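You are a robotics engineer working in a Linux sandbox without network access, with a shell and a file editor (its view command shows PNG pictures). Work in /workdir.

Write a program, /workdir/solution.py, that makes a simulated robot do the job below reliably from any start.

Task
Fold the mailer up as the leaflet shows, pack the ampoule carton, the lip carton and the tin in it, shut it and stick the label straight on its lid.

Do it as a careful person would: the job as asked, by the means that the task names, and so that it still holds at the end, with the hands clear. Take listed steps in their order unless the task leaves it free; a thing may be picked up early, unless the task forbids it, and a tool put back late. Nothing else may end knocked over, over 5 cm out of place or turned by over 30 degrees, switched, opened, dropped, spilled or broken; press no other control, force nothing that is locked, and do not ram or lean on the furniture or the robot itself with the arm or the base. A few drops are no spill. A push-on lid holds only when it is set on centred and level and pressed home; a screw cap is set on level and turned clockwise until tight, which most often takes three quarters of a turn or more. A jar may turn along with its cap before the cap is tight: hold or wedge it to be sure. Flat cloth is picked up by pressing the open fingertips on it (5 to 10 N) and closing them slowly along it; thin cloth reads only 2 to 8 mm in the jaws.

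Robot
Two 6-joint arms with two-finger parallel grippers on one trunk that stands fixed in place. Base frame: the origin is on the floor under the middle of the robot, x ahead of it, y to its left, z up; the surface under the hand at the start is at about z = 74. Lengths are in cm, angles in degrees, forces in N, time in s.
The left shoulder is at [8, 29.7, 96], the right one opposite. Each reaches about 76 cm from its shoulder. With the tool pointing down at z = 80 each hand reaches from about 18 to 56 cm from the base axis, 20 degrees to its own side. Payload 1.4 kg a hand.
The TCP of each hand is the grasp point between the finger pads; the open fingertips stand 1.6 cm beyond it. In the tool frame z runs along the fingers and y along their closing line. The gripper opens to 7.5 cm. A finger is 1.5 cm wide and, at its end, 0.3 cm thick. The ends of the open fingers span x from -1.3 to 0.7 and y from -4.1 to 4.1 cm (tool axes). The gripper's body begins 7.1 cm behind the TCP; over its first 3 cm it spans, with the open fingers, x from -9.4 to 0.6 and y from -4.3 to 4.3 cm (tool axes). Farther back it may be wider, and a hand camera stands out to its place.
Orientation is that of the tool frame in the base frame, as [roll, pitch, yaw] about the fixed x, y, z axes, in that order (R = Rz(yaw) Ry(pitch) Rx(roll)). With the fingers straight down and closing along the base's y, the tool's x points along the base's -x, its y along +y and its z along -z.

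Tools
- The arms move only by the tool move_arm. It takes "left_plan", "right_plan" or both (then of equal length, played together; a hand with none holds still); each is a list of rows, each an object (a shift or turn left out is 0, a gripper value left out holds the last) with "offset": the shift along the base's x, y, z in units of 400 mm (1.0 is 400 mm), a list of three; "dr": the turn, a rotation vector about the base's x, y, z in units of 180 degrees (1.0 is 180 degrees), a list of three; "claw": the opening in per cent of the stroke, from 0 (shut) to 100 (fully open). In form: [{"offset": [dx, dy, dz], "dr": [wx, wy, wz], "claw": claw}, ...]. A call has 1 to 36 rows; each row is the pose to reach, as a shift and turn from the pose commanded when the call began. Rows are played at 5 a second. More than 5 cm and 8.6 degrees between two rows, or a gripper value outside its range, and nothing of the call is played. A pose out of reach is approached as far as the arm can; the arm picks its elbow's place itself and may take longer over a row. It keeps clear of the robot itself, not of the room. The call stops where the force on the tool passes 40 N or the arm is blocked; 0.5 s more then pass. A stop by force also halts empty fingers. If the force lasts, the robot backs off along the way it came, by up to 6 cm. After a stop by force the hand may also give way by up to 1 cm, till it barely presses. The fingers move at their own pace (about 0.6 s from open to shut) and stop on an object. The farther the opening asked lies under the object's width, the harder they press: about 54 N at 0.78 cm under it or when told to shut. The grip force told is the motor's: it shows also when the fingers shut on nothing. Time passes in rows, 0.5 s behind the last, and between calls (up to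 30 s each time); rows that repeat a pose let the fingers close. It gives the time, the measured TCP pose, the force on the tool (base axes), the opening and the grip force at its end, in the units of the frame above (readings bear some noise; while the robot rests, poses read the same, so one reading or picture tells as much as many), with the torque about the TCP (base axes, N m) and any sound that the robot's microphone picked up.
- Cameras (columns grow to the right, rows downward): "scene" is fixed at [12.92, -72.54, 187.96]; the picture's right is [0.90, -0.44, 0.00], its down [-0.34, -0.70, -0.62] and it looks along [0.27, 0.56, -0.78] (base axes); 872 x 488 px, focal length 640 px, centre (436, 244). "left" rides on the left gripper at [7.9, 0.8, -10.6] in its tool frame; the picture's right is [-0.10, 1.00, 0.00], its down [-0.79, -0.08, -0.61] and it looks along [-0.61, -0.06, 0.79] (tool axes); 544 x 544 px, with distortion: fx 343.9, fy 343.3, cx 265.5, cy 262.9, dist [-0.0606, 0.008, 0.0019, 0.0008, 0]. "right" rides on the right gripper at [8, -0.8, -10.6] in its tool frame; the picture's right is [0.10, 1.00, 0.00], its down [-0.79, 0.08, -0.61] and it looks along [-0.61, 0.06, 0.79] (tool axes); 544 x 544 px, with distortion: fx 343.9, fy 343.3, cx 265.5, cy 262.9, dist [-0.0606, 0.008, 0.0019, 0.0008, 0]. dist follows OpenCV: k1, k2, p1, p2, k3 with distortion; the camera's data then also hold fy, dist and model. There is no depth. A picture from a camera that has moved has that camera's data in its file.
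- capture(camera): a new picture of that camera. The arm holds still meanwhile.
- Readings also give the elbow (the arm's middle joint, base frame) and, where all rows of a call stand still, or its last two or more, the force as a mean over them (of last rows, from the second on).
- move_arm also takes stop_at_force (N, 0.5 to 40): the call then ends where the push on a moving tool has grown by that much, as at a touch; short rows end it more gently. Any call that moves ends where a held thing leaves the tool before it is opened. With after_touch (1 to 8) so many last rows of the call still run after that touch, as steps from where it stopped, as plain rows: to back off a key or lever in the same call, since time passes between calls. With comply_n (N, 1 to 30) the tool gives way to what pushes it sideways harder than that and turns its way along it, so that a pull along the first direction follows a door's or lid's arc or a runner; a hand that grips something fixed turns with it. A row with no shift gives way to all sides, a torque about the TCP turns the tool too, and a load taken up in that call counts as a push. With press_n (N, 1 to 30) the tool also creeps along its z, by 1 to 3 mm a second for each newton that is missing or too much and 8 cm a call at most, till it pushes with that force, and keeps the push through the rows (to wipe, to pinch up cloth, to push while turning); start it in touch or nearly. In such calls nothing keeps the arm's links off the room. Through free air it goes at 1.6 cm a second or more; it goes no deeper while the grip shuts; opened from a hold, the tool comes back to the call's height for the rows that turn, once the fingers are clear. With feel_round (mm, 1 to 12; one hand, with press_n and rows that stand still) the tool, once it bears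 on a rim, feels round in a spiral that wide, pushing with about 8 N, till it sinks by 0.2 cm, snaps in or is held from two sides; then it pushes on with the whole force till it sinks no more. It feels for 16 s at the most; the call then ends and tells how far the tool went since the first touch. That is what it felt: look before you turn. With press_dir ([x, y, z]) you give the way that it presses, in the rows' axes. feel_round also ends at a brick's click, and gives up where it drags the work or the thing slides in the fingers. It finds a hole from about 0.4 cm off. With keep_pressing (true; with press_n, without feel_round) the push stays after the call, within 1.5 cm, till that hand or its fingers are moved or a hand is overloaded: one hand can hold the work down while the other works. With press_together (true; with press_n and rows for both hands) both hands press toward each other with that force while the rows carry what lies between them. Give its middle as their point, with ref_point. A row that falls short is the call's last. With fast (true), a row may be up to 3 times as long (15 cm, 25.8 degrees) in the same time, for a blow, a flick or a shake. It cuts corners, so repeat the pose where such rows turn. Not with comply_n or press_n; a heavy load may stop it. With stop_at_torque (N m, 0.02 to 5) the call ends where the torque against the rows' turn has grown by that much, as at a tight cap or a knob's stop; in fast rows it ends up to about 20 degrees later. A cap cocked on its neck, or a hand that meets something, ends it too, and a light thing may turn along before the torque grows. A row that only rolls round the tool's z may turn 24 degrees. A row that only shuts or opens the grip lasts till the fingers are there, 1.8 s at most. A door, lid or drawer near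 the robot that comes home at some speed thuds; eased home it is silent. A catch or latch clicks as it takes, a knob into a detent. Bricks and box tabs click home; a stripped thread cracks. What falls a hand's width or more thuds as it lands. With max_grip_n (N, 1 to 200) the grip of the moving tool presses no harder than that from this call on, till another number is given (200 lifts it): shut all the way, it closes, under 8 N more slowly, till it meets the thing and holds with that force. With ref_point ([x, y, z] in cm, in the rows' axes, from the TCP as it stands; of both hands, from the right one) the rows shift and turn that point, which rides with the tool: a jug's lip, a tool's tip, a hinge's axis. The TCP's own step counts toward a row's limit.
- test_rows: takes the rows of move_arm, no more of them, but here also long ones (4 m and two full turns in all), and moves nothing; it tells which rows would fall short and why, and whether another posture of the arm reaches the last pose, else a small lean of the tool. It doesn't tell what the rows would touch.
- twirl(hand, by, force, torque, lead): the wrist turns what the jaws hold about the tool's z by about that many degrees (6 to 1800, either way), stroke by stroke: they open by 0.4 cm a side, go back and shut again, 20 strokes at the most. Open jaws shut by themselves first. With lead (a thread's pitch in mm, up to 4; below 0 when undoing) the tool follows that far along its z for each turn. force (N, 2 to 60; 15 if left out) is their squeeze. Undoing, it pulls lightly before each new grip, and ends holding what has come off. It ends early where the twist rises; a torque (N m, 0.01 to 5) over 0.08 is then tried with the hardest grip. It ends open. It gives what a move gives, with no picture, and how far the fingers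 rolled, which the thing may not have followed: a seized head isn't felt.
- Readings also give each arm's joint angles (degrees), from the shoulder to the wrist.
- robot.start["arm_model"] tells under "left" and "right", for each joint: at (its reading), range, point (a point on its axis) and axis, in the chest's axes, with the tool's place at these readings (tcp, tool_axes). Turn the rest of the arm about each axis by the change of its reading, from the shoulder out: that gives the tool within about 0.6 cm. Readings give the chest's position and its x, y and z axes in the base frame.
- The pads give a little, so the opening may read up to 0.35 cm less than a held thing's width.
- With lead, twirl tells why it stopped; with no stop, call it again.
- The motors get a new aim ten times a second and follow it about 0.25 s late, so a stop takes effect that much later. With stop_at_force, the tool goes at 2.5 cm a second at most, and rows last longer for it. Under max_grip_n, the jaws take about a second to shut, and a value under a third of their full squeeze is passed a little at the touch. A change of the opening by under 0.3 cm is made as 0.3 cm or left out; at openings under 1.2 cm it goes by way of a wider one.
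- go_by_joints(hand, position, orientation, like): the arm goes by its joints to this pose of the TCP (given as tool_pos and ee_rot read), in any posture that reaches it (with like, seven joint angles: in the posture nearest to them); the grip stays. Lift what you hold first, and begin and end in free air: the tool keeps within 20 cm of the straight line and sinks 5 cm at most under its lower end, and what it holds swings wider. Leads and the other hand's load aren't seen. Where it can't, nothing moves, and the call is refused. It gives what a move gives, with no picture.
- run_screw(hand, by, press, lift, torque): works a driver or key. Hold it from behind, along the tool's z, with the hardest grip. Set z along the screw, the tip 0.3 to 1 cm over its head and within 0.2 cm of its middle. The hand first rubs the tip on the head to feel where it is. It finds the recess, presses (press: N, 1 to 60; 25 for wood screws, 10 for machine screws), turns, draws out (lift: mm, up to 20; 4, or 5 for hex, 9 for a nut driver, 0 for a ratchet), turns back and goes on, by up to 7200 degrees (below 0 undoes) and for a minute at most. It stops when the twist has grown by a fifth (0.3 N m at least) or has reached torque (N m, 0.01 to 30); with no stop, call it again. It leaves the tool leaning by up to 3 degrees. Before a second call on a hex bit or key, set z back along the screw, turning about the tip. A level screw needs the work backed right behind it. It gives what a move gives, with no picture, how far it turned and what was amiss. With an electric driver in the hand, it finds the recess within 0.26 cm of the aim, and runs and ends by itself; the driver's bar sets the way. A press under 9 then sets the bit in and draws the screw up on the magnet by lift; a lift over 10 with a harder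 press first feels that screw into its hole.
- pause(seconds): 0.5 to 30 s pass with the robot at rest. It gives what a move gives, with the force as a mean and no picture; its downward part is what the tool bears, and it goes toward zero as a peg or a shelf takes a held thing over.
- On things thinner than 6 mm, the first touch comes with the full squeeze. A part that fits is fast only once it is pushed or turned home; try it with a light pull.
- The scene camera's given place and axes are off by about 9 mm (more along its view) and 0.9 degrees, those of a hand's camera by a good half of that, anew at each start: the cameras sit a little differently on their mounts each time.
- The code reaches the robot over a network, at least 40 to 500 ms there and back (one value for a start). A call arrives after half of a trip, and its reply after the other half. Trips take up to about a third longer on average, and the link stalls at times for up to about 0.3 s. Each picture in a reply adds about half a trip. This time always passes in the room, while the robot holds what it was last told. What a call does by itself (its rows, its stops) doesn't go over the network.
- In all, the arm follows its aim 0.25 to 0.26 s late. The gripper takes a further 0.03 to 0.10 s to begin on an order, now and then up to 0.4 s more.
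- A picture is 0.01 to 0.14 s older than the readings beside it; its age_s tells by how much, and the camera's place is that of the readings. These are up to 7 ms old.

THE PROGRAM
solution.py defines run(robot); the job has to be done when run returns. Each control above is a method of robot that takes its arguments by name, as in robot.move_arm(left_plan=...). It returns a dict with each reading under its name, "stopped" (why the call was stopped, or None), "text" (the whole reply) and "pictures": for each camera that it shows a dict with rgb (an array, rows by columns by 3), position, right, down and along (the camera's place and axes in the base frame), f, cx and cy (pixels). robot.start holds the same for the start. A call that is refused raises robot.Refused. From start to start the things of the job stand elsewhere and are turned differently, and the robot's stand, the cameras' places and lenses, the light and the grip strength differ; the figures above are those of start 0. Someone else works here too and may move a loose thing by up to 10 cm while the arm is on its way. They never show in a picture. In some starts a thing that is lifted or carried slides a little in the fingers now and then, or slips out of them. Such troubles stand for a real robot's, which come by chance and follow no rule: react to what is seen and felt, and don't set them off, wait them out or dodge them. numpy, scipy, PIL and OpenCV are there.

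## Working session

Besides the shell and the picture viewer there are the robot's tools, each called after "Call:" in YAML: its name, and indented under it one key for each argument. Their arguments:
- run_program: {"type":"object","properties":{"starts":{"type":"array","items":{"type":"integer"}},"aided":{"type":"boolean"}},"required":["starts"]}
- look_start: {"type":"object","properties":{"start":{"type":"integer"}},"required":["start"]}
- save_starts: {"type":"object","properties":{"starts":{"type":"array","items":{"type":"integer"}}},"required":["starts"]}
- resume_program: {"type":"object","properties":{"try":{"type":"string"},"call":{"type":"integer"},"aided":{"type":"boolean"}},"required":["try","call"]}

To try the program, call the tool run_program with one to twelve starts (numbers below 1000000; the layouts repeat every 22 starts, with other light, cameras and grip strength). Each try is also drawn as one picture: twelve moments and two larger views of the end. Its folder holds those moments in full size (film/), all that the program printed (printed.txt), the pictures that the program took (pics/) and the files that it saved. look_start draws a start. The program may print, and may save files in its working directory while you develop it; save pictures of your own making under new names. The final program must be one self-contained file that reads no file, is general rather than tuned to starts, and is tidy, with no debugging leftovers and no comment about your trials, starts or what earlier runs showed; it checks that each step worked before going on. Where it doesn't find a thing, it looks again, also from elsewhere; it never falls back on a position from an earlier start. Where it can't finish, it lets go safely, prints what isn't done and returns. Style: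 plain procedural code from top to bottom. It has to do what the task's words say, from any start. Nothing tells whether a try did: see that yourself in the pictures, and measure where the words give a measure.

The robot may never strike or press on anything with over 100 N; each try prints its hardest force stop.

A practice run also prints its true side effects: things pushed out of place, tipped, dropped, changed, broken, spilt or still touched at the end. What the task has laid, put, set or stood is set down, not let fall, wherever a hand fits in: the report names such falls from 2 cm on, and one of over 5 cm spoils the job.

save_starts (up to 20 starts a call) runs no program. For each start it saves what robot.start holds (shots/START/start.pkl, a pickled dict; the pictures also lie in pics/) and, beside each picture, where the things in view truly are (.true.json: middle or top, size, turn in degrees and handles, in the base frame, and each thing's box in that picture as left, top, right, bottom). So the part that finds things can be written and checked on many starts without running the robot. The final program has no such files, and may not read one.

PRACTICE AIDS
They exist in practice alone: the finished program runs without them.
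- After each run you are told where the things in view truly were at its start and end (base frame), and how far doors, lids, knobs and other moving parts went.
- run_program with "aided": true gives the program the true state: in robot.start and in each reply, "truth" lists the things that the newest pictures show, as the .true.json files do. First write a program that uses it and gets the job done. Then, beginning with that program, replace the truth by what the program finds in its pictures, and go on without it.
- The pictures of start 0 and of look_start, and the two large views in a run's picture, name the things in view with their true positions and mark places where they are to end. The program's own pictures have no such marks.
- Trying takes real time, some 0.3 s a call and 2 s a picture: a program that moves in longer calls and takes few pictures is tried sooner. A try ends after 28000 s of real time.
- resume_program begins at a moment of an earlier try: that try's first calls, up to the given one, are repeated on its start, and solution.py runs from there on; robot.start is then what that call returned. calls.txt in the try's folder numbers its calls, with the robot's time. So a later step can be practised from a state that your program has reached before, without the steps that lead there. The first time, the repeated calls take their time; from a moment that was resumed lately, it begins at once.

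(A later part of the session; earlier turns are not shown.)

```bash
cd /workdir; cat src/44_ears.py src/45_walls.py src/50_pack.py
```

```text
# ---------------------------------------------------------------- folding flaps that stand

def lead_round(hand, ways):
    """Goes along waypoints whose push is a mere direction, never far ahead of the flap, with the force that it is felt to need.

    The hand that holds the mailer pushes against it.
    """
    def finger(way):
        return way.p + np.sign(ways[0].R[:, 1] @ ways[0].push) * way.gap / 2 * way.R[:, 1]
    holder, force, left = S.aim[OTHER[hand]], 0.0, ways
    for _ in range(22):
        push = force * left[0].push
        together({hand: [left[:4][-1]._replace(push=push)],
                  OTHER[hand]: [holder._replace(push=holder.push - 0.8 * push * (1, 1, 0))]}, 1.5)
        here = finger(as_true(hand, reading(hand)))
        left = list(dropwhile(lambda way: (here - finger(way)) @ way.push > 0, ways))
        if len(left) < 3:
            return
        force = np.clip(felt(hand) @ left[0].push, 0, 12)


def pinch_fold_ways(hand, hinge, runs, toward, R, radius, start, end=140, depth=0.0):
    """One open finger leads a standing flap round its hinge. Both then press it flat at this depth from the hinge, if any."""
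    def way(angle, push=0.0, behind=0.5, room=1.0, radius=radius):
        (c, s), radius = cos_sin(angle), min(radius, np.interp(angle, (30, 90), (radius, 4.2)))
        height = radius * s - behind * c
        gap = (max(height, 0.6) if angle < 90 else height) + room
        return at(hand, hinge + runs * (radius * c + behind * s) + toward * height, R, gap, push * (toward * c - runs * s), toward)

    def off(near):
        return shifted(near, -6.5 * near.R[:, 2])
    first = min(start, 20) - 20
    entry = way(first, behind=1.3, room=2.2)
    parts = SimpleNamespace(enter=[off(entry), entry], carry=[way(angle, 1) for angle in np.arange(end, first + 15, -4)[::-1]])
    if depth:
        parts.close = [way(145, room=0.15)]
        parts.shut = [at(hand, hinge - depth * runs + 0.15 * toward, R)]
        parts.leave = [way(150, room=0.3, radius=depth + 0.5), way(130, radius=depth + 0.8), way(110), way(90, behind=1.0)]
    else:
        parts.close = [way(100)]
        parts.leave = [way(80), way(55, behind=1.0)]
    parts.leave.append(off(parts.leave[-1]))
    return parts


def pinch_fold(hand, ways, pressed=0.0):
    holder = S.aim[OTHER[hand]]
    stroke(hand, ways.enter, cm=2.5, settle=0)
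    lead_round(hand, ways.carry)
    together({hand: ways.close, OTHER[hand]: [holder]})
    if pressed:
        stroke(hand, ways.shut, settle=round(5 * pressed), max_grip_n=40)


def fold_front_ear(hand):
    make_room(unfit_for_front_ears, unfit_for_back_ears, unfit_for_left_wall)
    name = hand + ' front ear'

    def make(lean, forward):
        hinge = np.array([EAR_U + 0.3, -FLOOR_V - 0.15, 2.6])
        return pinch_fold_ways(hand, hinge, X, Y, tool(lean, forward, spin=90), 3.6, min(S.folds[name], -20), depth=2.7)
    chosen = choose(hand, lambda **choice: joined(make(**choice)), obstacles(without=[name, 'front wall']), None,
                    lean=(28, 20, 12), forward=(6, 0))
    S.unsure = [name, 'front wall']
    hold_front_wall(OTHER[hand], joined(make(**chosen)))
    look(hand)
    ways = make(**chosen)
    pinch_fold(hand, ways, pressed=1.0)
    stroke(hand, ways.leave, max_grip_n=200)
    look(hand, {name: (-30, 10, 50, 92)})
    release(OTHER[hand])


def fold_back_ear(hand):
    """The ear is folded flat on the lying back wall, so that it springs back to upright."""
    make_room(unfit_for_back_ears, unfit_for_left_wall)
    name, flap = hand + ' back ear', Flap(np.array([EAR_U, 8.5, 0]), X, 5.1)
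    postures = [tool(0, forward, yaw) for yaw in (0, 15, 25) for forward in (8, 15, 22)]
    chosen = choose(hand, lambda **choice: joined(scoop_ways(hand, flap, **choice)), obstacles(without=[name]), None,
                    R=postures, leans=[(45, 45), (35, 40), (25, 35)])
    S.unsure = [name]
    pry_up(hand, name, flap, postures, [(3, 4), (5, 3.5)], joined(scoop_ways(hand, flap, **chosen)), [{name: 90}, {name: 130}])
    ways = scoop_ways(hand, flap, **chosen)
    stroke(hand, ways.enter[:1], cm=3, settle=0)
    stroke(hand, ways.enter[1:] + ways.carry, settle=8)
    stroke(hand, ways.leave, cm=1.8)
    look(hand, {name: (20, 55, 96)})
    let_go(OTHER[hand])


# ---------------------------------------------------------------- the back wall and the double side walls

def back_wall_ways(hand, start, end):
    """The fingers take the standing back ear from above and turn with it round the back wall's hinge."""
    def way(angle, gap=0.0, back_off=0.0):
        R = tool(0, max(angle - start, 2 * back_off))
        pinch = np.array([EAR_U + 0.2, FLOOR_V, CARD / 2]) + about(X, angle) @ (0, 4.9, 2.9)
        return at(hand, pinch + (1.2 - back_off) * R[:, 2], R, gap)
    return SimpleNamespace(take=[way(start, 4, 7), way(start, 4, 4), way(start, 4)],
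                           carry=[way(angle) for angle in np.linspace(start, end, 9)],
                           back=[way(angle) for angle in np.linspace(end, 0.5 * (end - 5), 4)],
                           leave=[way(0.5 * (end - 5), 4), way(0.5 * (end - 5), 4, 7)])


def back_wall_path(hand):
    return joined(back_wall_ways(hand, min(S.folds['back wall'], 27), 63)) + joined(back_wall_ways(hand, 27, 86))


def raise_back_wall(hand):
    """Raises the back wall in two goes, as the wrist cannot turn far enough in one, and keeps hold of it."""
    hold_down(OTHER[hand], [(3, -1), (5, -1), (1, -1)], back_wall_path(hand), [{'back wall': angle} for angle in (30, 60, 75, 88)], (0, 0, -8))
    for end in (63, 86)[int(S.folds['back wall'] > 18):]:
        stroke(hand, back_wall_ways(hand, S.folds['back wall'], end).take[:1], cm=2.5)
        look(hand, {'back wall': (S.folds['back wall'],)}, STILL)
        ways = back_wall_ways(hand, S.folds['back wall'], end)
        stroke(hand, ways.take, cm=2)
        pinch(hand, 'back ear', 40)
        stroke(hand, ways.carry, degrees=5)
        if end < 80:
            stroke(hand, ways.back)
            grip(hand, 4)
            stroke(hand, ways.leave, cm=2.5)
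        S.folds['back wall'] = end if end > 80 else 26
    let_go(OTHER[hand])


def lift_side_flap(hand):
    S.unsure = side_of(hand)[:3]
    postures = [tool(0, forward, yaw) for yaw in (0, 15) for forward in (5, 12, 18)]
    pry_up(hand, hand + ' inner wall', Flap(np.array([17.5, 0, 0]), X, FLAP_U - 17.5), postures, [(3, 0), (5, 0), (1, 0)])
    stroke(hand, [shifted(S.aim[hand], 5 * Z)], cm=2.5, settle=0)
    let_go(OTHER[hand])


# The hand that rolls a side wall keeps at this place along it, with its fingers tilted forward, clear of the lid's wing.
ROLL_V, ROLL_TILT = 3.2, 45


def roll_ways(hand, tilt):
    """The shut fingers raise the side flap; then one holds the outer wall while the other leads the inner wall down."""
    flap = Flap(np.array([FLOOR_U, ROLL_V, 0]), X, FLAP_U - FLOOR_U)

    def behind(angle, radius, lean, gap):
        R = tool(lean, np.interp(angle, (25, 72), (tilt, ROLL_TILT)))
        return at(hand, round_hinge(flap, angle, radius, lowest=0.65), R, gap, finger=Z)

    def astride(outer, inner):
        across = np.array(inner) - outer
        R = tool(np.degrees(np.arctan2(across[1], -across[0])), ROLL_TILT)
        return at(hand, ((outer[0] + inner[0]) / 2, ROLL_V, (outer[1] + inner[1]) / 2), R, length(across))
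    return SimpleNamespace(
        enter=[behind(25, 18, 45, 0), behind(0, 16, 45, 0), behind(0, 12, 45, 0)],
        carry=[behind(20, 11.3, 50, 0), behind(40, 10.8, 58, 2.5), behind(55, 10.6, 62, 5), behind(72, 10.6, 62, 7.3),
               behind(88, 10.6, 62, 7.3), astride((10.5, 3.6), (7.2, 10.2))],
        roll=[astride((10.45, 3.6), (6.1, 8.8)), astride((10.45, 3.6), (5.7, 7.1)), astride((10.45, 3.6), (6, 5.4)),
              astride((10.45, 3.4), (6.8, 3.7)), seating_way(hand, 3.4), seating_way(hand, 1.5)])


def seating_way(hand, gap, down=0):
    """The fingers lie astride the double wall, so low down that the palm comes onto its top."""
    return at(hand, (FLOOR_U + 0.1 - max(gap, 0.9) / 2, ROLL_V, 1.4 if down else 2), tool(0, ROLL_TILT), gap, (0, 0, -down))


def roll_strokes(hand):
    return hand, [joined(roll_ways(hand, tilt)) for tilt in (28, 18)]


def plan_roll(hand, other):
    return choose(hand, lambda tilt: joined(roll_ways(hand, tilt)), obstacles(without=side_of(hand)), other, tilt=(28, 24, 20, 15))['tilt']


def roll_side(hand, tilt):
    """The palm presses on the rolled wall while the fingers, squeezing lightly, bring its tabs over the floor's slots."""
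    parts = side_of(hand)
    S.unsure = parts[:3] + ['back wall', 'right back ear'] * (hand == 'left')
    travel(hand, roll_ways(hand, tilt).enter[0])
    look(hand)
    ways, clicks = roll_ways(hand, tilt), S.clicks
    stroke(hand, ways.enter, cm=1.8)
    stroke(hand, ways.carry + ways.roll)
    S.folds.update(zip(parts, (48, 35, 55)))
    S.bears_at[hand] = PALM
    for gap, down in ((0, 0), (1.4, 0), (0.92, 0), (0.92, 21), (0.5, 21), (1.4, 21), (0.92, 27), (0.5, 27), (1.4, 27), (0, 8), (1.4, 27)):
        if S.clicks == clicks:
            stroke(hand, [seating_way(hand, gap, down)], cm=0.7, settle=2)
    stroke(hand, [seating_way(hand, 1.4, 5)])
    S.bears_at[hand] = 0
    if S.clicks == clicks:
        raise Failed(f'the tabs of the {hand} wall did not click home')
    S.folds.update(zip(parts, (90, 90, 90, 90, 90)))
    S.unsure = []


def build_left_wall():
    """The right hand holds the back wall up by its ear until the left side wall holds it."""
    survey()
    make_room(unfit_for_left_wall, strokes=[('right', [back_wall_path('right')]), roll_strokes('left')])
    if edge_height('left inner wall') < RAISED:
        lift_side_flap('left')
    S.unsure = ['back wall', 'right back ear']
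    raise_back_wall('right')
    stroke('right', [S.aim['right']._replace(push=-9 * Z)])
    roll_side('left', plan_roll('left', standing('right')))
    stroke('right', [shifted(S.aim['right'], 0)])
    grip('right', 3)
    here = S.aim['right']
    stroke('right', [shifted(here, 3 * Z - 4 * here.R[:, 2]), shifted(here, 8 * Z - 6 * here.R[:, 2])], cm=2)
    release('left', back=8)
    look('right', {'back wall': (87,), 'right back ear': (90,)})


def build_right_wall():
    survey()
    make_room(unfit_for_right_wall, unfit_for_lid, strokes=[roll_strokes('right')])
    if edge_height('right inner wall') < RAISED:
        lift_side_flap('right')
    tilt = plan_roll('right', None)
    hold_side_wall('left', joined(roll_ways('right', tilt)))
    roll_side('right', tilt)
    release('left')
    release('right', back=8)
    look('right')


def fold_next():
    """Takes the next step of folding the box. Tells whether there was one left."""
    ears = [(hand, end) for end in ('front', 'back') for hand in HANDS[::-1] if S.folds[f'{hand} {end} ear'] < 68 and not latched('left')]
    if S.folds['front wall'] < 74:
        fold_front_wall()
    elif ears:
        (fold_front_ear if ears[0][1] == 'front' else fold_back_ear)(ears[0][0])
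    elif not latched('left'):
        build_left_wall()
    elif not latched('right'):
        build_right_wall()
    else:
        return False
    return True


# ---------------------------------------------------------------- packing

STACK_V = 0.7


def stack_height():
    return CARD + sum(GOODS[name][2] for name in S.packed)


def inside_by(name, pose):
    """By how much one of the goods keeps within the room that the lid's flaps leave in the box."""
    u, v, _ = ((placed(pose, body_of(name, 0)) - placed(S.mailer, np.zeros(3))) @ about(Z, S.mailer[2])).T
    return min(8.6 - abs(u).max(), v.min() + 4.4, 5.9 - v.max())


def sighting(views, name):
    """Where these views show one of the goods, in the box or outside it: its pose and the height of its underside; or None."""
    for bottom in (stack_height(), TRAY_FLOOR):
        pose = find_good(views, name, bottom)
        if pose is not None and (inside_by(name, pose) > -3) == (bottom != TRAY_FLOOR):
            return pose, bottom
    return None


def search_for(name):
    seen = sighting(S.views, name)
    if not seen:
        arrive({'left': at('left', (4, -1, 17), tool(12, 0, 0, 90), FULL_GAP), 'right': parked('right', FULL_GAP)})
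        seen = sighting([look('left')], name) or sighting(look_from(LOOKOUTS + FURTHER_LOOKOUTS), name)
    if not seen:
        raise Failed(f'the {name} is not to be seen')
    return seen


def on_thing(hand, pose, bottom, hold, tilt, gap, up=0.0, down=0.0):
    """A waypoint with the fingers across a thing's width. The hold is the hand's lean and its place along the thing."""
    R = about(X, tilt) @ tool(hold[0], spin=90)
    place = (hold[1], -0.6 * up * np.tan(np.radians(tilt)), bottom + 0.3 + dip(R) + 2.4 * abs(R[2, 1]) + up)
    return at(hand, place, R, gap, (0, 0, -down), pose=pose)


def taking_ways(hand, name, pose, bottom, hold, turn, tilt):
    wide = min(GOODS[name][1] + 1.8, FULL_GAP)
    return [on_thing(hand, pose + (0, 0, turn), bottom, hold, tilt, gap, up)
            for gap, up in ((wide, 8), (wide, 2.2), (wide, 0), (0, 0), (0, 8.5))]


def laying_ways(hand, name, hold, turn, tilt):
    width, level = GOODS[name][1], stack_height()
    pose = np.array([*placed(S.mailer, (0, STACK_V, 0))[:2], S.mailer[2] + turn])
    return [on_thing(hand, pose, level, hold, tilt, gap, up, down) for gap, up, down in
            ((width, 9 - level, 0), (width, 1.2, 0), (width, -0.15, 2), (width + 0.8, 0, 0), (width + 0.8, 9.5 - level, 0))]


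def plan_laying(hand, name, hold):
    """The least trouble that laying a thing in the box can be with this hold, and the turn and tilt for that."""
    long, wide = GOODS[name][:2]
    turns = (0, -10, 10, 180, 170, 190) if long > wide else (90, 270, 0, 180, 45, 315)
    cloud, other = obstacles(without=['clutter']), swept(OTHER[hand], [parked(OTHER[hand], FULL_GAP)])
    return min((trouble(hand, laying_ways(hand, name, hold, turn, tilt), cloud, other) + 0.2 * abs(tilt) + 0.25 * abs(wrap(turn, 45)), turn, tilt)
               for turn, tilt in product(turns, (0, 6, -6, 12, -12)))


def plan_taking(name, pose, bottom):
    """The hand, the hold, and the turn and tilt for taking a thing, that are the least trouble from here into the box."""
    long, wide = GOODS[name][:2]
    cloud, options = obstacles(without=['clutter']), []
    for hand, hold in product(HANDS, product((25, 35, 45, 15, 0), {0, 0.33 * (long - wide)})):
        if hand == 'left' or min(options)[0] > 25:
            take = min((trouble(hand, taking_ways(hand, name, pose, bottom, hold, turn, tilt), cloud, None) + 0.6 * abs(tilt), turn, tilt)
                       for turn, tilt in product(range(0, 360, 180 if long > wide else 30), (0, 7, -7)))
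            if take[0] < 1000:
                take = (take[0] + plan_laying(hand, name, hold)[0] + 0.5 * hold[1] + 0.02 * abs(hold[0] - 25), *take[1:])
            options.append((take[0], hand, hold, *take[1:]))
    if min(options)[0] >= 1000:
        raise Failed(f'the {name} is out of reach')
    return min(options)[1:]


def take_good(name, pose, bottom):
    """Looks at the thing again from right above it, as it may have been moved, and picks it up."""
    long, wide = GOODS[name][:2]
    for _ in range(3):
        hand, hold, turn, tilt = plan_taking(name, pose, bottom)
        arrive({hand: taking_ways(hand, name, pose, bottom, hold, turn, tilt)[0], OTHER[hand]: parked(OTHER[hand], FULL_GAP)})
        seen = sighting([picture(hand)], name)
        if not seen:
            raise Failed(f'the {name} is no longer where it was')
        change, bottom = np.r_[seen[0][:2] - pose[:2], wrap(seen[0][2] - pose[2], 180) * (long > wide)], seen[1]
        pose = pose + change
        if (abs(change) < (2, 2, 8)).all():
            break
    ways = taking_ways(hand, name, pose, bottom, hold, turn, tilt)
    stroke(hand, ways[:2], cm=2.5, settle=0)
    stroke(hand, ways[2:3], cm=0.8)
    grip(hand, 0, force=22, wait=0.6)
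    if abs(reading(hand).gap - wide) > 0.7:
        raise Failed(f'the {hand} hand missed the {name}')
    S.held[hand] = hold
    S.load[hand] = np.c_[np.outer(np.linspace(-1, 1, 3) * (long - wide) / 2 - hold[1], about(Y, hold[0])[:, 0]), np.full(3, wide / 2)]
    stroke(hand, ways[4:], cm=2, carrying=True)


def lay_good(hand, name):
    hold = S.held[hand]
    turn, tilt = plan_laying(hand, name, hold)[1:]
    travel(hand, laying_ways(hand, name, hold, turn, tilt)[0]._replace(gap=0), carrying=True)
    look(hand)
    ways = laying_ways(hand, name, hold, turn, tilt)
    stroke(hand, [way._replace(gap=0) for way in ways[:2]], cm=2, carrying=True)
    stroke(hand, [ways[2]._replace(gap=0)], cm=0.5, settle=2, carrying=True)
    forget_load(hand)
    grip(hand, ways[3].gap)
    stroke(hand, ways[3:], cm=2)
    return look(hand)


def pack_next():
    """Lays the next of the goods on the stack in the box. Tells whether there was one left."""
    if len(S.packed) == len(GOODS):
        return False
    name = list(GOODS)[len(S.packed)]
    if not S.held:
        seen = search_for(name)
        if inside_by(name, seen[0]) > 0:
            S.packed.append(name)
            return True
        if not S.packed:
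            make_room(unfit_for_lid)
        take_good(name, *seen)
    seen = sighting([lay_good(next(iter(S.held)), name)], name)
    if not seen or inside_by(name, seen[0]) < 0:
        raise Failed(f'the {name} is not seen to lie well in the box')
    S.packed.append(name)
    return True
```

```bash
cd /workdir; cat src/55_lid.py src/60_label.py src/70_run.py; cat dev/all.py; cat dev/mk
```

```text
# ---------------------------------------------------------------- the lid

LID = TUCK_V - LID_V
LID_PARTS = ['lid', 'tuck flap', 'left wing', 'right wing']


def lid_lean():
    """By how many degrees the lid leans forward from upright."""
    return S.folds['back wall'] + S.folds['lid'] - 90


def on_lid(hand, angle, place, R, gap=0.0, down=0.0, finger=None):
    """A waypoint that is given for the upright lid, from its hinge, and has turned forward with it by this angle."""
    turn = about(X, angle)
    return at(hand, lid_hinge() + turn @ place, turn @ R, gap, (0, 0, -down), finger)


def lid_hinge():
    return np.array([0, FLOOR_V + WALL * cos_sin(np.clip(S.folds['back wall'], 86, 91))[0], WALL + CARD / 2])


def hold_lid(hand, avoid):
    """Takes the standing lid from the side, across its flat wing, and sets it upright."""
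    def make(lean, s):
        R = tool(lean, spin=90)
        return [on_lid(hand, angle, (7.6, 0, s) - back * R[:, 2], R, gap)
                for angle, back, gap in ((lid_lean(), 9.5, 4.5), (lid_lean(), 0, 4.5), (0, 0, 0))]
    cloud = obstacles(without=['lid', hand + ' wing'], sweeps=[{'tuck flap': angle} for angle in (65, 95, 125)])
    chosen = choose(hand, make, cloud, swept(OTHER[hand], avoid), lean=(62, 66, 58), s=(4.6, 5.2))
    arrive({hand: make(**chosen)[0], OTHER[hand]: avoid[0]})
    look(hand)
    ways = make(**chosen)
    stroke(hand, ways[:2], cm=2.5)
    pinch(hand, 'lid')
    stroke(hand, ways[2:])
    S.folds['lid'] -= lid_lean()


def lid_flap_ways(hand, name, lean, along, end=128):
    """The tuck flap is creased only so far that it still springs against the front wall, which keeps the lid shut."""
    if name == 'tuck flap':
        return pinch_fold_ways(hand, lid_hinge() + (along, 0, LID), Z, -Y, tool(lean, spin=90), 5.1, S.folds[name], end)
    return pinch_fold_ways(hand, lid_hinge() + (WING_U + 0.2, 0, along), X, -Y, tool(lean, spin=90), 3.7, S.folds[name], depth=2)


def plan_lid_flap(hand, name):
    choices = dict(lean=(52, 60, 45), along=(1, 3)) if name == 'tuck flap' else dict(lean=(60, 64, 57), along=(4.6, 5.2))
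    cloud = obstacles(without=[name, 'lid', hand + ' wing'])
    return choose(hand, lambda **choice: joined(lid_flap_ways(hand, name, **choice)), cloud, None, **choices)


def fold_lid_flap(hand, name, pressed=0.0, **options):
    """Gives back the waypoints that let the flap go."""
    chosen = plan_lid_flap(hand, name)
    travel(hand, lid_flap_ways(hand, name, **chosen).enter[0])
    look(hand)
    ways = lid_flap_ways(hand, name, **chosen, **options)
    pinch_fold(hand, ways, pressed)
    if pressed and not 0.36 < reading(hand).gap < 1.2:
        raise Failed(f'the {name} did not fold over')
    return ways.leave


def fold_lid_flaps():
    """The right hand keeps hold of its wing, so as to steady the lid. Gives back the waypoints that let it go."""
    hold_lid('left', joined(lid_flap_ways('right', 'tuck flap', **plan_lid_flap('right', 'tuck flap'))))
    for end in (128, 134, 140):
        if S.folds['tuck flap'] < 54:
            stroke('right', fold_lid_flap('right', 'tuck flap', end=end))
            look('right', {'tuck flap': (62, 0, 30)})
    if S.folds['tuck flap'] < 48:
        raise Failed('the tuck flap did not take its crease')
    leave = fold_lid_flap('right', 'right wing', 0.4)
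    S.folds['right wing'] = 172
    grip('left', 3.5)
    stroke('left', [shifted(S.aim['left'], -9.5 * S.aim['left'].R[:, 2])], cm=2.5, settle=0)
    stroke('left', fold_lid_flap('left', 'left wing', 0.8), max_grip_n=200)
    look('left', {'left wing': (95, 20, 60)})
    return leave


def shutting_ways(hand, lean, u):
    """The open fingers sit over the lid's front corner and carry it down; one then presses the lid home."""
    def astride(angle, deep, force=0.0, behind=0.0):
        R = about(X, -min(angle + 8, 28)) @ tool(np.interp(angle, (0, 30), (lean, 20)), spin=90)
        gap = 3.9 / abs(R[1, 1])
        down = deep + gap * abs(R[2, 1]) - 0.5 * abs(R[2, 0])
        return on_lid(hand, angle, (u, CARD / 2 + behind, LID - down), R, gap + 0.3 * behind, force, Y)

    def on_top(angle, force, up=0.0):
        return on_lid(hand, angle, (u, CARD / 2 + 0.2 + up, 7.4), about(X, -7 - angle) @ tool(20, spin=90), 4.4, force, Y)
    first = np.clip(lid_lean(), 0, 52)
    return SimpleNamespace(
        over=[astride(first, -5, 0, 1.3), astride(first, -2, 0, 1.3), astride(first, -0.5, 3, 1.3)],
        enter=[astride(first, 0.7, 6, 0.7), astride(first, 1.7, 7)],
        carry=[astride(angle, np.interp(angle, (58, 68), (1.8, 1)), np.interp(angle, (15, 35), (6, 3.5)))
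               for angle in (5, 15, 25, 35, 45, 52, 58, 63, 68) if angle > first],
        press=[on_top(70, 7), on_top(76, 8), on_top(83, 8), on_top(90, 10), on_top(90, 16)],
        leave=[on_top(90, 6), on_top(90, 0), on_top(90, 0, 1.5), on_top(90, 0, 8)])


def shut_lid(leave):
    chosen = choose('left', lambda **choice: joined(shutting_ways('left', **choice)),
                    obstacles(without=[*LID_PARTS, 'front wall']), None, lean=(35, 25, 45), u=(2, 4))
    travel('left', shutting_ways('left', **chosen).over[0])
    look('left')
    ways = shutting_ways('left', **chosen)
    stroke('left', ways.over + ways.enter, cm=0.8)
    if leave:
        stroke('right', leave, max_grip_n=200)
        S.folds['right wing'] = 98
    S.unsure = ['lid']
    stroke('left', ways.carry + ways.press, cm=0.8, degrees=4, settle=4)
    stroke('left', ways.leave)
    S.folds.update({'lid': 91, 'tuck flap': 90})
    look('left', {'lid': (91, 70, 45)})


def shut_next():
    """Folds the lid's flaps if they need it, and shuts the lid. Tells whether that was still to do."""
    flaps_folded = S.folds['tuck flap'] > 42 and min(S.folds['left wing'], S.folds['right wing']) > 72
    if flaps_folded and lid_lean() > 78:
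        return False
    make_room(unfit_for_lid)
    S.unsure = LID_PARTS if lid_lean() < 45 else ['lid']
    shut_lid([] if flaps_folded else fold_lid_flaps())
    return True


# ---------------------------------------------------------------- the label

LABEL_U, LID_TOP = 2.1, WALL + CARD
# How the right hand holds the label by its faces: its yaw and spin, and the fingertips' place on the label.
Hold = namedtuple('Hold', 'yaw spin u v')


def at_label(pose, height, hold, tilt, gap, ahead=0.0, back=0.0):
    R = about(X, -tilt) @ tool(0, 90, -hold.yaw, hold.spin)
    level = R[:, 2] * (1, 1, 0)
    return at('right', (hold.u, hold.v + ahead, height) - back * level / length(level), R, gap, pose=pose)


def label_taking_ways(hold, tilt):
    return [at_label(S.places['label'], FEEDER_TOP + up, hold, tilt, gap, back=back)
            for gap, back, up in ((4, 4, 0.5), (4, 0, 0.3), (0, 0, 0.3), (0, 0, 6))]


def label_place():
    return np.array([*placed(S.mailer, (LABEL_U, 0, 0))[:2], S.mailer[2]])


def label_laying_ways(hold, tilt):
    """The label's far edge meets the lid first, and the fingers come down in an arc about it."""
    def way(angle, gap=0.0, back=0.0, up=0.0):
        c, s = np.multiply(cos_sin(angle), LABEL_HALF[1] - hold.v)
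        return at_label(label_place(), LID_TOP + s + up, hold, tilt, gap, LABEL_HALF[1] - hold.v - c, back)
    return SimpleNamespace(over=[way(tilt + 5, up=3), way(tilt + 5, up=1.3)], down=[way(angle) for angle in np.linspace(tilt + 5, 7, 6)],
                           leave=[way(7, 1), way(7, 1, 3), way(7, 1, 3, 6)])


def plan_label_laying(hold):
    cloud = obstacles(without=['lid', 'label'])
    return min((trouble('right', joined(label_laying_ways(hold, tilt)), cloud, None) + 0.08 * tilt, tilt) for tilt in (30, 40, 50))


def take_label():
    """Looks at the label from close by, pinches the end that stands out from the feeder and peels it off."""
    for _ in range(3):
        before = S.places['label']
        chosen = choose('right', lambda forward, back: [at('right', (0, -back, 17), tool(0, forward), FULL_GAP, pose=(*before[:2], -90))],
                        obstacles(), None, forward=(0, 10, 20), back=(6, 9))
        arrive({'right': at('right', (0, -chosen['back'], 17), tool(0, chosen['forward']), FULL_GAP, pose=(*before[:2], -90)),
                'left': parked('left', 0)})
        if not find_label([picture('right')]):
            raise Failed('the label is no longer where it was')
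        if length(S.places['label'][:2] - before[:2]) < 3:
            break
    cloud, options = obstacles(without=['label', 'feeder']), []
    for yaw, spin in product((0, 20, -20, 40, -40), (90, -90)):
        hold = Hold(yaw, spin, 1.7 * cos_sin(yaw)[1], 1.3 - LABEL_HALF[1])
        cost, tilt = min((trouble('right', label_taking_ways(hold, tilt), cloud, None) + 0.15 * max(tilt, 22), tilt) for tilt in (15, 22, 30, 40))
        options.append((cost + plan_label_laying(hold)[0] + 0.03 * abs(yaw), hold, tilt))
    _, hold, tilt = min(options)
    ways = label_taking_ways(hold, tilt)
    travel('right', ways[0])
    stroke('right', ways[1:2])
    stroke('right', ways[2:3], settle=3, max_grip_n=200)
    S.held['right'], S.load['right'] = hold, np.array([(-1.5, 0, 4, 2), (1.5, 0, 4, 2)])
    stroke('right', ways[3:], carrying=True)


def label_in_hand(view, hold):
    """The hold that a picture of the label in the right hand shows, or None. The label droops a little."""
    tips, spread = as_true('right', reading('right')), np.array([6, 0.6, 0.6, 5])

    def corners(change):
        yaw, u, v, droop = change + (hold.yaw, hold.u, hold.v, 5)
        return tips.p + (LABEL_CORNERS - (u, v, 0)) @ (tips.R @ tool(0, 90, -yaw, hold.spin).T @ about(X, -droop)).T

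    def misses(change, pixels):
        return misses_of(view, corners(change), pixels)
    for patch in patches(view.colours['white'], 600, 4):
        pixels = own_outline(view, patch)
        pixels = pixels[misses(np.zeros(4), pixels) < 60]
        if len(pixels) > 80:
            change = least_squares(lambda change: np.r_[misses(change, pixels), 4 * change / spread], np.zeros(4),
                                   x_scale=spread, loss='soft_l1').x
            if (abs(misses(change, pixels)) < 4).mean() > 0.6:
                return Hold(hold.yaw + change[0], hold.spin, hold.u + change[1], hold.v + change[2])
    return None


def on_label(u, v, R, up=0.0, force=0.0, gap=0.0):
    return at('left', (-u, v, LID_TOP + dip(R) + up), R, gap, (0, 0, -force), pose=label_place())


def lay_label():
    """The left hand looks how the label sits in the right one, and pins its far end while the right hand draws out."""
    tilt = plan_label_laying(S.held['right'])[1]
    ways = label_laying_ways(S.held['right'], tilt)

    def watching(lean, u, v):
        return [on_label(u, v, tool(lean, 0, 0, 90), 12, gap=FULL_GAP)]

    def pinning(lean, yaw):
        R = tool(lean, 0, yaw, 90)
        return [on_label(-5, 2.5, R, 7), on_label(0, 2.5, R, 2.5), on_label(0, 2.5, R, 0.5), on_label(0, 2.5, R, 0, 6)]
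    travel('right', ways.over[0], carrying=True)
    travel('left', watching(**choose('left', watching, obstacles(), standing('right'), lean=(10, 20, 30), u=(-3, -6), v=(3, 5)))[0])
    S.load['right'] = NO_LOAD
    hold = label_in_hand(look('left'), S.held['right'])
    if hold is None:
        if find_label(look_from(LOOKOUTS[:1])):
            forget_load('right')
            raise Failed('the label stayed on the feeder')
        travel('right', ways.over[0])
    else:
        ways = label_laying_ways(hold, tilt)
    stroke('right', ways.over, carrying=True)
    chosen = choose('left', pinning, obstacles(without=['lid']), swept('right', ways.down + ways.leave), lean=(25, 35, 45, 55), yaw=(0, -15, -30))
    travel('left', pinning(**chosen)[0])
    stroke('right', ways.down, cm=0.6)
    stroke('left', pinning(**chosen)[1:])
    forget_load('right')
    S.label_laid = True
    stroke('right', ways.leave, cm=0.6)
    stroke('left', pinning(**chosen)[2:0:-1])


def press_label():
    """Dabs the label down all over, and looks whether it lies straight in its place."""
    park('right')
    dabs = ((0.8, 0), (0.1, 0), (0, 7), (0, 7), (0.1, 0), (0.8, 0))
    R = choose('left', lambda R: [on_label(u, v, R, 0, 7) for u, v in product((-2, 2), (-3.3, 3.3))], obstacles(without=['lid']), None,
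               R=[tool(lean, 0, 0, 90) for lean in (25, 35, 15)])['R']
    travel('left', on_label(0, 3.3, R, 2.5))
    stroke('left', [on_label(u, v, R, *dab) for u, v in product((0, -2, 2), np.linspace(3.3, -3.3, 6)) for dab in dabs])
    let_go('left')
    travel('left', on_label(-4, 0, tool(10, 0, 0, 90), 12, gap=FULL_GAP))
    view = look('left', {'lid': (91, 70)})
    fits = [fitted_body(view, LABEL_CORNERS + LID_TOP * Z, patch) for patch in patches(view.colours['white'], 600, 4)]
    pose, share = max([(None, 0), *fits], key=lambda pair: pair[1])
    if share < 0.3 or length(pose[:2] - label_place()[:2]) > 2 or abs(wrap(pose[2] - S.mailer[2], 180)) > 6:
        print('The label is not seen to lie straight in its place.')
    S.label_pressed = True


def label_next():
    """Takes the next step with the label. Tells whether there was one left."""
    if S.label_pressed:
        return False
    if S.label_laid:
        press_label()
    elif S.held:
        lay_label()
    else:
        take_label()
    return True


# ---------------------------------------------------------------- the job

def set_up(robot):
    S.robot, S.reply, S.clicks, S.wariness, S.label_laid, S.label_pressed = robot, robot.start, 0, 0.0, False, False
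    S.aim, S.lead, S.held, S.places, S.unsure, S.packed = {}, {}, {}, {}, [], []
    S.error, S.mount, S.cast, S.load, S.bears_at = (dict.fromkeys(HANDS, value) for value in (NO_ERROR, np.zeros(3), np.zeros(2), NO_LOAD, 0))
    S.mailer, S.folds, S.clutter = np.zeros(3), dict.fromkeys(NAMES[1:], 0.0), np.zeros((0, 3))
    S.sent, S.doubt = {hand: reading(hand) for hand in HANDS}, first_doubt()
    for hand in HANDS:
        stay(hand)


def back_off():
    """Both hands stop pushing, let go of the mailer and draw back the way that has the most room."""
    gaps = {}
    for hand in HANDS:
        stay(hand)
        gap, S.bears_at[hand] = reading(hand).gap, 0
        if gap < 1 and not isinstance(S.held.get(hand), Hold):
            forget_load(hand)
        gaps[hand] = 0 if hand in S.held else min(gap + 1.8 * (gap > 0.01), FULL_GAP)
    move({hand: [S.aim[hand]._replace(gap=gaps[hand])] for hand in HANDS}, settle=3, max_grip_n=22 if S.held else 200)
    for hand in sorted(HANDS, key=lambda hand: -S.aim[hand].p[2]):
        here, cloud, other = S.aim[hand], obstacles(), standing(OTHER[hand])

        def crowding(shift):
            arm = swept(hand, [here, shifted(here, shift)])
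            return (np.maximum(2 - room_for(arm, cloud, other), 0) ** 2).mean() + 9 * max(-limit_margin(arm.q), 0)
        if here.p[2] < TABLE + 18:
            shifts = [up * Z - back * here.R[:, 2] for up, back in ((9, 0), (5, 5), (2, 9), (0, 10), (5, 0))]
            move({hand: [shifted(here, min(shifts, key=crowding))]}, cm=1.5)


def see_through(take_step, look_first, most_failures):
    """Takes steps until none is left. After one that fails, the hands let go and the table is looked over anew."""
    failures, upset = 0, False
    for _ in range(18 + most_failures):
        try:
            if upset:
                back_off()
            if upset or look_first:
                survey()
            S.unsure, upset, look_first = [], False, False
            if not take_step():
                return
        except (Failed, S.robot.Refused) as failure:
            failures, upset = failures + 1, True
            if failures > most_failures:
                raise Failed(failure)
            print(f'Trying again, as {failure}.')
    raise Failed('it took too many steps')


STAGES = [('folding the mailer', fold_next, True, 8), ('packing', pack_next, True, 8),
          ('shutting the lid', shut_next, False, 4), ('sticking the label on', label_next, False, 4)]


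def run(robot):
    set_up(robot)
    for number, (_, *stage) in enumerate(STAGES):
        try:
            see_through(*stage)
        except Failed as failure:
            print(f'Stopped, as {failure}. Not done: {", ".join(what for what, *_ in STAGES[number:])}.')
            break
    try:
        back_off()
        arrive({hand: parked(hand, S.aim[hand].gap) for hand in HANDS})
    except (Failed, robot.Refused) as failure:
        print(f'The hands could not be drawn right back, as {failure}.')
_run = run
def run(robot):
    global STAGES
    if RESUME:
        _begin = globals()['set_up']
        def resumed(robot):
            _begin(robot)
            STAGES[0] = (*STAGES[0][:2], False, 8)
        globals()['set_up'] = resumed
    STAGES = [(*s[:3], min(s[3], FAILS)) for s in STAGES]
    try: _run(robot); log('END', S.reply['time_s'], angles(S.reply), {k: (T[k]['centre'], T[k]['yaw']) for k in (*GOODS, 'label') if k in T})
    except Stop: log('STOPPED')
FAILS = 3
#!/usr/bin/env python3
"""mk TEST [-r cp.pkl] [-d starts...] [-u]: builds solution.py from src + dev aids, and dry-runs it"""
import sys,glob,base64,subprocess,os
os.chdir('/workdir'); a=sys.argv[1:]
parts=sorted(glob.glob('src/*.py'))+['dev/aid.py']+[a[0]]
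s=''.join(open(p).read() for p in parts)
if '-r' in a:
    import pickle,re
    cps={}
    for f in a[a.index('-r')+1:]:
        if not f.endswith('.pkl'): break
        name=f.split('/')[-1][3:-4]; t=float(re.search('== '+name+' t=([0-9.]+)',open(os.path.dirname(f)+'/log.txt').read())[1])
        cps[t]=base64.b64encode(open(f,'rb').read()); print(f.split('/')[-2],name,t)
    s+='RESUME = %r\n'%cps
s+='''if DRY:
    run(Dry(int(sys.argv[1]))); builtins.print('dry ok', S.reply['time_s'], 's', S.robot.n, 'calls', len(S.robot.looks), 'looks')
'''
open('solution.py','w').write(s); compile(s,'solution.py','exec')
if '-d' in a:
    for k in a[a.index('-d')+1:]:
        if not k.isdigit(): break
        r=subprocess.run(['python3','solution.py',k]+(['-v'] if '-v' in a else []),capture_output=True,text=True)
        print('--- start',k); print('\n'.join(l for l in r.stdout.split('\n') if l and ' cap ' not in l and 'CHECKP' not in l)+r.stderr[-1200:])
```

```bash
cd /workdir; cat dev/aid.py | head -150; cat dev/pic.py; cat dev/lg
```

```text
# ================================================================ development aids
import builtins, pickle, json, base64, sys, time
np.set_printoptions(precision=2, suppress=True, linewidth=200)
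T = {}; QS = []
DRY = __name__ == '__main__'
def log(*a):
    if DRY: builtins.print(*a)
    else:
        with open('log.txt', 'a') as f: builtins.print(*a, file=f)
def note(r):
    for t in r.get('truth') or []: T[t['name']] = t
def short(n): return ''.join(w[0] if w not in ('wing', 'top') else w[0].upper() for w in n.split())
def angles(r):
    d = {t['name'].replace('mailer ', ''): t for t in r.get('truth') or []}
    m = d.get('mailer')
    return (f"{m['centre'][0]},{m['centre'][1]},{m['yaw']:.0f} t{m.get('tilt')} " if m else '') + ' '.join(short(n) + ':%.0f' % t['now'] for n, t in sorted(d.items()) if 'now' in t and abs(t['now']) > 1.5)
class Spy:
    def __init__(self, robot): self.r = robot; self.start = robot.start; self.n = 0; self.Refused = robot.Refused; self.looks = []
    def move_arm(self, **kw):
        r = self.r.move_arm(**kw); self.n += 1; note(r)
        extra = [l for l in r['text'].split('\n') if l and not l.startswith(('left_', 'right_', 'left joints allow', 'right joints allow', 'time_s', 'chest', 'truth', 'stops so'))]
        if extra or r['stopped']: log('   TEXT', (r['stopped'] or '')[:170], [e[:150] for e in extra if not e.startswith('stopped')], r['left_ft_force'], r['right_ft_force'])
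        return r
    def capture(self, camera):
        r = self.r.capture(camera=camera); self.n += 1; note(r)
        if VERBOSE: log(f'#{self.n + BASE} cap {camera[0]}', angles(r))
        self.looks.append(dict(call=self.n + BASE, camera=camera, truth=dict(T), fresh=[t['name'] for t in r.get('truth') or []], state=state(('room', 'clutter')), reply={k: v for k, v in S.reply.items() if k not in ('pictures', 'truth')}))
        if not DRY: pickle.dump(self.looks, open('looks.pkl', 'wb'))
        return r
    def __getattr__(self, k): return getattr(self.r, k)
def state(skip=()): return pickle.loads(pickle.dumps({k: (v if k not in ('aim', 'sent') else {h: tuple(w) for h, w in v.items()}) for k, v in vars(S).items() if k not in ('robot', 'reply', 'views', 'held', *skip)} | {'held': {h: tuple(w) for h, w in S.held.items()}}))
def checkpoint(name):
    log(f'== {name} t={S.reply["time_s"]}')
    if not DRY: pickle.dump((S.robot.n + BASE, state(), T), open(f'cp_{name}.pkl', 'wb'))
def why(arm, cloud, other):
    c = arm.centres[:arm.real]; d, i = cloud.query(c); d = d - arm.radii; r, b = np.unravel_index(d.argmin(), d.shape)
    loc = (cloud.data[i[r, b]] - placed(S.mailer, np.zeros(3))) @ about(Z, S.mailer[2])
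    out = 'cloud %.1f ball %d row %d/%d at %s' % (d.min(), b, r, arm.real, loc.round(0))
    out += ' table %.1f' % (c[..., 2] - TABLE - arm.radii)[:, :len(ARM_BALLS)].min()
    out += ' beam %.1f' % (np.hypot(np.maximum(arm.centres[:, 5:, 0] - BEAM[0], 0), np.maximum(arm.centres[:, 5:, 2] - BEAM[1], 0)) - arm.radii[5:]).min()
    if other is not None: out += ' arm %.1f' % min((length(arm.centres[:, :, None] - o[None, None]) - arm.radii[:, None] - other.radii).min() for o in other.centres)
    return out
_move, _choose = move, choose
def move(plans, *a, **k):
    ok = _move(plans, *a, **k)
    f = sys._getframe(1); names = []
    while f and len(names) < 2:
        if f.f_code.co_name not in ('stroke', 'grip', 'together'): names.append(f'{f.f_code.co_name}:{f.f_lineno}')
        f = f.f_back
    if VERBOSE and not DRY and (VERBOSE > 1 or not names[0].startswith(('travel', 'let_go')) or not ok):
        B = about(Z, S.mailer[2])
        for h, w in list(plans.items())[:1 if names[0].startswith(('lead_round', 'pinch_fold')) else 2]:
            f1 = lambda v: ' '.join('%.1f' % x for x in v)
            log(f'#{S.robot.n + BASE} {names[0].split(":")[0]} {h[0]} tip {f1(tip_on_mailer(h))} err {f1((as_true(h, reading(h)).p - w[-1].p) @ B * (OUTWARD[h], 1, 1))} F {" ".join("%.0f" % x for x in np.array(S.reply[h + "_ft_force"]) @ B * (OUTWARD[h], 1, 1))} g{S.reply[h + "_finger_gap"]} |', angles(S.reply))
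    return ok
def choose(hand, make, cloud, other, **choices):
    t = time.time(); c = _choose(hand, make, cloud, other, **choices); ways = make(**c); arm = swept(hand, ways)
    cost = trouble(hand, ways, cloud, other)
    if cost > 3 or (DRY and '-v' in sys.argv):
        log('  choose', sys._getframe(1).f_code.co_name, hand[0], {k: (v if np.ndim(v) < 2 else [i for i, x in enumerate(choices[k]) if x is v][0]) for k, v in c.items()},
            'cost %.1f margin %.0f q3 %.0f strain %.0f room %.1f (%.1fs)' % (cost, limit_margin(arm.q), arm.q[:, 2].min(), arm.strain, room_for(arm, cloud, other).min(), time.time() - t), why(arm, cloud, other) if room_for(arm, cloud, other).min() < 1 else '')
    return c
_stroke = stroke
def stroke(hand, ways, *a, **k):
    if sys._getframe(1).f_code.co_name == 'travel':
        arm = swept(hand, [S.aim[hand]._replace(push=np.zeros(3)), *ways]); room = room_for(arm, obstacles(), standing(OTHER[hand])).min()
        if room < 1: log('  TRAVEL', hand, sys._getframe(2).f_code.co_name, 'room %.1f margin %.0f' % (room, limit_margin(arm.q)), why(arm, obstacles(), standing(OTHER[hand])))
    return _stroke(hand, ways, *a, **k)
def pose_of(t): return np.array([t['centre'][0], t['centre'][1], t['yaw']])
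def true_folds(): return {**({'front wall': 0} if DRY else {}), **{n[7:].replace('lid wing', 'wing'): t['now'] for n, t in T.items() if 'now' in t and n.startswith('mailer ')}}
_learn = learn
def learn(fit):
    ok = _learn(fit); tf = true_folds(); st = dict(zip(NAMES[1:], fit.state[9:]))
    line = '   fit %s %s sh %.2f st %.2f n%d cam %.1f %.1f' % (fit.view.hand[0], 'ok' if ok else 'BAD', fit.share, fit.stray, len(fit.view.edges), length(fit.state[:3]), length(fit.state[3:6]))
    line += ' M %.1f %.1f %.0f' % tuple(fit.state[6:9])
    if 'mailer' in T: d = fit.state[6:9] - pose_of(T['mailer']); line += ' (d %.1f %.1f %.1f)' % (d[0], d[1], wrap(d[2]))
    line += ''.join(' %s:%.0f%s' % (short(n), st[n], '/%.0f' % tf[n] if n in tf else '') for n in st if n in fit.guessed or abs(st[n] - tf.get(n, st[n])) > 12)
    if VERBOSE or not ok: log(line)
    return ok
_sighting, _find_label, _in_hand, _plan_taking, _plan_laying, _taking = sighting, find_label, label_in_hand, plan_taking, plan_laying, label_taking_ways
def sighting(views, name):
    r = _sighting(views, name); t = T.get(name)
    log('   sight', name, len(views), r, (pose_of(t), t['centre'][2]) if t else '', 'in %.1f' % inside_by(name, r[0]) if r else ''); return r
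def find_label(views):
    r = _find_label(views); log('   label', r, S.places.get('label'), pose_of(T['label']) if 'label' in T else ''); return r
def label_in_hand(view, hold):
    r = _in_hand(view, hold); log('   in hand', hold, r and np.array(r), T.get('label')); return r
def plan_taking(*a):
    r = _plan_taking(*a); hand = r[0]; ways = taking_ways(hand, *a, *r[1:])
    log('  plan', a[0], r, 'take %.1f' % trouble(hand, ways, obstacles(without=['clutter']), None), 'lay', np.array(_plan_laying(hand, a[0], r[1]))); return r
_drag, _make_room = drag, make_room
def drag(target):
    log('  drag', S.mailer, '->', target, 'room', np.array([blank_room(p) for p in np.linspace(S.mailer, target, 5)])); _drag(target)
def make_room(unfit, *later, strokes=()):
    t = time.process_time(); m = S.mailer; _make_room(unfit, *later, strokes=strokes)
    if strokes: log('  room', unfit.__name__, m, '->', S.mailer, 'unfit %.1f (%.0f s)' % (unfit(S.mailer), time.process_time() - t))
class Dry:
    Refused = RuntimeError
    def __init__(self, start):
        self.start = pickle.load(open(f'/workdir/shots/{start}/start.pkl', 'rb')); self.time = 0; self.pics = 0
        self.start['truth'] = sum((json.load(open(f'/workdir/shots/{start}/pics/000_{c}.true.json'))['things'] for c in ('scene', 'left', 'right')), [])
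        self.s = {k: v for k, v in self.start.items() if k != 'truth'}; self.s['text'] = ''
    def move_arm(self, **kw):
        for h in HANDS:
            for r in kw.get(h + '_plan', [])[-1:]:
                self.s[h + '_tool_pos'] = np.array(self.s[h + '_tool_pos']) + 40 * np.array(r['offset'])
                self.s[h + '_ee_rot'] = Rotation.from_matrix(turned(180 * np.array(r['dr'])) @ Rotation.from_euler('xyz', self.s[h + '_ee_rot'], degrees=True).as_matrix()).as_euler('xyz', degrees=True)
                self.s[h + '_finger_gap'] = r['claw'] * 0.075; n = len(kw[h + '_plan'])
        self.s['time_s'] = round(self.s['time_s'] + 0.8 + 0.2 * n, 1)
        return dict(self.s)
    def capture(self, camera): return dict(self.s)
def begin(robot):
    global BASE
    _set_up(robot); S.robot = Spy(robot); note(robot.start); S.done = []
    if RESUME:
        BASE, st, t = pickle.loads(base64.b64decode(RESUME[min(RESUME, key=lambda t: abs(t - robot.start['time_s']))])); T.update(t)
        for k, v in st.items(): setattr(S, k, v if k not in ('aim', 'sent') else {h: Way(*w) for h, w in v.items()})
        S.held = {h: Hold(*w) if len(w) == 4 else w for h, w in S.held.items()}; S.views = []
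        if not DRY: note(robot.start)
        else:
            for h, w in S.sent.items(): robot.s.update({h + '_tool_pos': w.p - FINGERTIP * w.R[:, 2], h + '_ee_rot': Rotation.from_matrix(w.R).as_euler('xyz', degrees=True)})
_set_up, set_up = set_up, begin
def print(*a):
    log('PRINT', *a)
    if not DRY: builtins.print(*a)
    else:
        if 'straight in its' in a[0]: return
        import traceback; traceback.print_exc(limit=-6) if sys.exc_info()[0] else None; raise SystemExit
def tracked(f):
    def g(*a, **k):
        name = '_'.join([f.__name__] + [x for x in a if isinstance(x, str)]).replace(' ', '_')
        if DRY and ('-v' in sys.argv or 'slide' in name or 'front_ear_right' in name): log('>', name, S.mailer, a if 'slide' in name else '')
        if not DRY and sys._getframe(1).f_code.co_name.endswith('_next'): checkpoint('%03d_%s' % (S.robot.n + BASE, name))
        if name == STOP: raise Stop
        return f(*a, **k)
    return g
class Stop(Exception): pass
STOP = None
for n in 'fold_front_wall fold_front_ear lift_side_flap fold_back_ear build_left_wall build_right_wall slide_box take_good lay_good fold_lid_flaps shut_lid take_label lay_label press_label lay_straight'.split(): globals()[n] = tracked(globals()[n])
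if DRY:
    def look(hand, guesses=None, spread=None):
        S.robot.looks.append(0); S.folds.update({n: a[0 if n in LID_PARTS else -1] for n, a in (guesses or {}).items()}); return SimpleNamespace(colours={'white': 0}) if S.label_laid else 'look'
    def picture(hand): S.robot.looks.append(0)
    def find_mailer(views, unsure=()): return True
    def tip_on_mailer(hand): return (S.aim[hand].p - placed(S.mailer, np.zeros(3))) @ about(Z, S.mailer[2]) * (OUTWARD[hand], 1, 1)
    def true_up(hand): pass
    def pinch(hand, name, force=200): grip(hand, 0, force)
    _seat = seating_way
#!/usr/bin/env python3
"""pic.py run call call ... -> v/a.png"""
import sys,glob,pickle
from PIL import Image, ImageDraw
d=sorted(glob.glob('/workdir/runs/'+sys.argv[1]))[-1]
L=pickle.load(open(d+'/looks.pkl','rb'))
fs=sorted(glob.glob(d+'/pics/*.png'))
fs=[f for f in fs if not f.split('/')[-1].startswith('000_')][-len(L):]
want=[int(a) for a in sys.argv[2:]]
sel=[(l['call'],f) for l,f in zip(L,fs) if l['call'] in want]
n=min(len(sel),3) if len(sel)!=4 else 2
o=Image.new('RGB',(544*n,544*((len(sel)+n-1)//n)))
for i,(c,f) in enumerate(sel):
    im=Image.open(f).convert('RGB'); ImageDraw.Draw(im).text((4,4),str(c)+' '+f.split('/')[-1],fill=(255,255,0)); o.paste(im,(544*(i%n),544*(i//n)))
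o.save('/workdir/v/a.png'); print(len(L),len(fs),[c for c,f in sel])
#!/bin/bash
# lg [run-number-or-dir] [grep pattern]
cd /workdir; if [ -z "$1" ] || [ "$1" = - ]; then d=$(ls -d runs/* | tail -1); else d=$(ls -d runs/$1* | tail -1); fi; echo $d; grep -E "${2:-.}" $d/log.txt | cut -c1-200; cat $d/printed.txt | tail -8
```

```bash
cd /workdir; for k in 1 4 7 11 14 15 2 5 6 8 10 12; do echo "#### $k"; grep -nE '^==|PRINT' runs/078_start$k/log.txt | awk '{printf "%s ", $0; print ""}' | cut -c1-110 | grep -nE 'front_wall|PRINT' | head -8; done
```

```text
#### 1
1:29:== 020_fold_front_wall t=34.3 
2:74:PRINT Trying again, as a hand was stopped on its way. 
3:94:== 071_fold_front_wall t=130.8 
4:106:PRINT Trying again, as a hand was stopped on its way. 
5:126:== 098_fold_front_wall t=184.5 
6:138:PRINT Trying again, as a hand was stopped on its way. 
7:158:== 125_fold_front_wall t=239.3 
8:170:PRINT Stopped, as a hand was stopped on its way. Not done: folding the mailer, packing, shutting the lid, 
#### 4
1:14:== 012_fold_front_wall t=16.7 
2:51:PRINT Trying again, as a hand was stopped on its way. 
3:71:== 056_fold_front_wall t=103.1 
4:83:PRINT Trying again, as a hand was stopped on its way. 
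5:103:== 083_fold_front_wall t=157.2 
6:115:PRINT Trying again, as a hand was stopped on its way. 
7:135:== 110_fold_front_wall t=211.4 
8:147:PRINT Stopped, as a hand was stopped on its way. Not done: folding the mailer, packing, shutting the lid, 
#### 7
1:14:== 012_fold_front_wall t=17.8 
2:55:PRINT Trying again, as a hand was stopped on its way. 
3:73:== 058_fold_front_wall t=96.7 
12:409:PRINT Trying again, as the mailer is not as expected. 
15:443:PRINT Trying again, as the lip carton is no longer where it was. 
#### 11
1:14:== 012_fold_front_wall t=16.7 
15:538:PRINT Trying again, as the left wing did not fold over. 
#### 14
1:14:== 012_fold_front_wall t=18.0 
12:413:PRINT Trying again, as the lip carton is not seen to lie well in the box. 
#### 15
1:14:== 012_fold_front_wall t=17.4 
12:413:PRINT Trying again, as the lip carton is not seen to lie well in the box. 
16:522:PRINT Trying again, as the left wing did not fold over. 
#### 2
1:14:== 012_fold_front_wall t=17.9 
8:411:PRINT Trying again, as the tabs of the right wall did not click home. 
15:511:PRINT Trying again, as the mailer is not as expected. 
23:642:PRINT Trying again, as the right hand finds no way to its work. 
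#### 5
1:29:== 020_fold_front_wall t=34.1 
2:139:PRINT Trying again, as a hand was stopped on its way. 
3:157:== 108_fold_front_wall t=154.2 
4:230:PRINT Trying again, as a hand was stopped on its way. 
5:248:== 177_fold_front_wall t=273.1 
12:519:PRINT Trying again, as the mailer is not as expected. 
14:562:PRINT Stopped, as the mailer is not as expected. Not done: folding the mailer, packing, shutting the lid, 
#### 6
1:28:== 020_fold_front_wall t=33.6 
9:402:PRINT Trying again, as a hand was stopped on its way. 
11:428:PRINT Trying again, as the ampoule carton is not seen to lie well in the box. 
13:455:PRINT Trying again, as a hand was stopped on its way. 
15:482:PRINT Stopped, as the ampoule carton is not seen to lie well in the box. Not done: packing, shutting the l
#### 8
1:14:== 012_fold_front_wall t=18.4 
20:427:PRINT Trying again, as the tabs of the left wall did not click home. 
22:472:PRINT Trying again, as the mailer is not as expected. 
24:506:PRINT Trying again, as the mailer is not as expected. 
25:507:PRINT Stopped, as it took too many steps. Not done: folding the mailer, packing, shutting the lid, stickin
#### 10
1:14:== 012_fold_front_wall t=16.7 
2:119:PRINT Trying again, as a hand was stopped on its way. 
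3:139:== 102_fold_front_wall t=183.0 
9:384:PRINT Trying again, as the tabs of the left wall did not click home. 
10:417:PRINT Trying again, as the mailer is not to be seen. 
11:446:PRINT Stopped, as the mailer is not to be seen. Not done: folding the mailer, packing, shutting the lid, s
#### 12
1:14:== 012_fold_front_wall t=19.0 
10:384:PRINT Trying again, as the mailer is not as expected. 
12:405:PRINT Trying again, as the mailer is not as expected. 
14:427:PRINT Trying again, as the mailer is not as expected. 
16:447:PRINT Stopped, as the mailer is not as expected. Not done: packing, shutting the lid, sticking the label o
```

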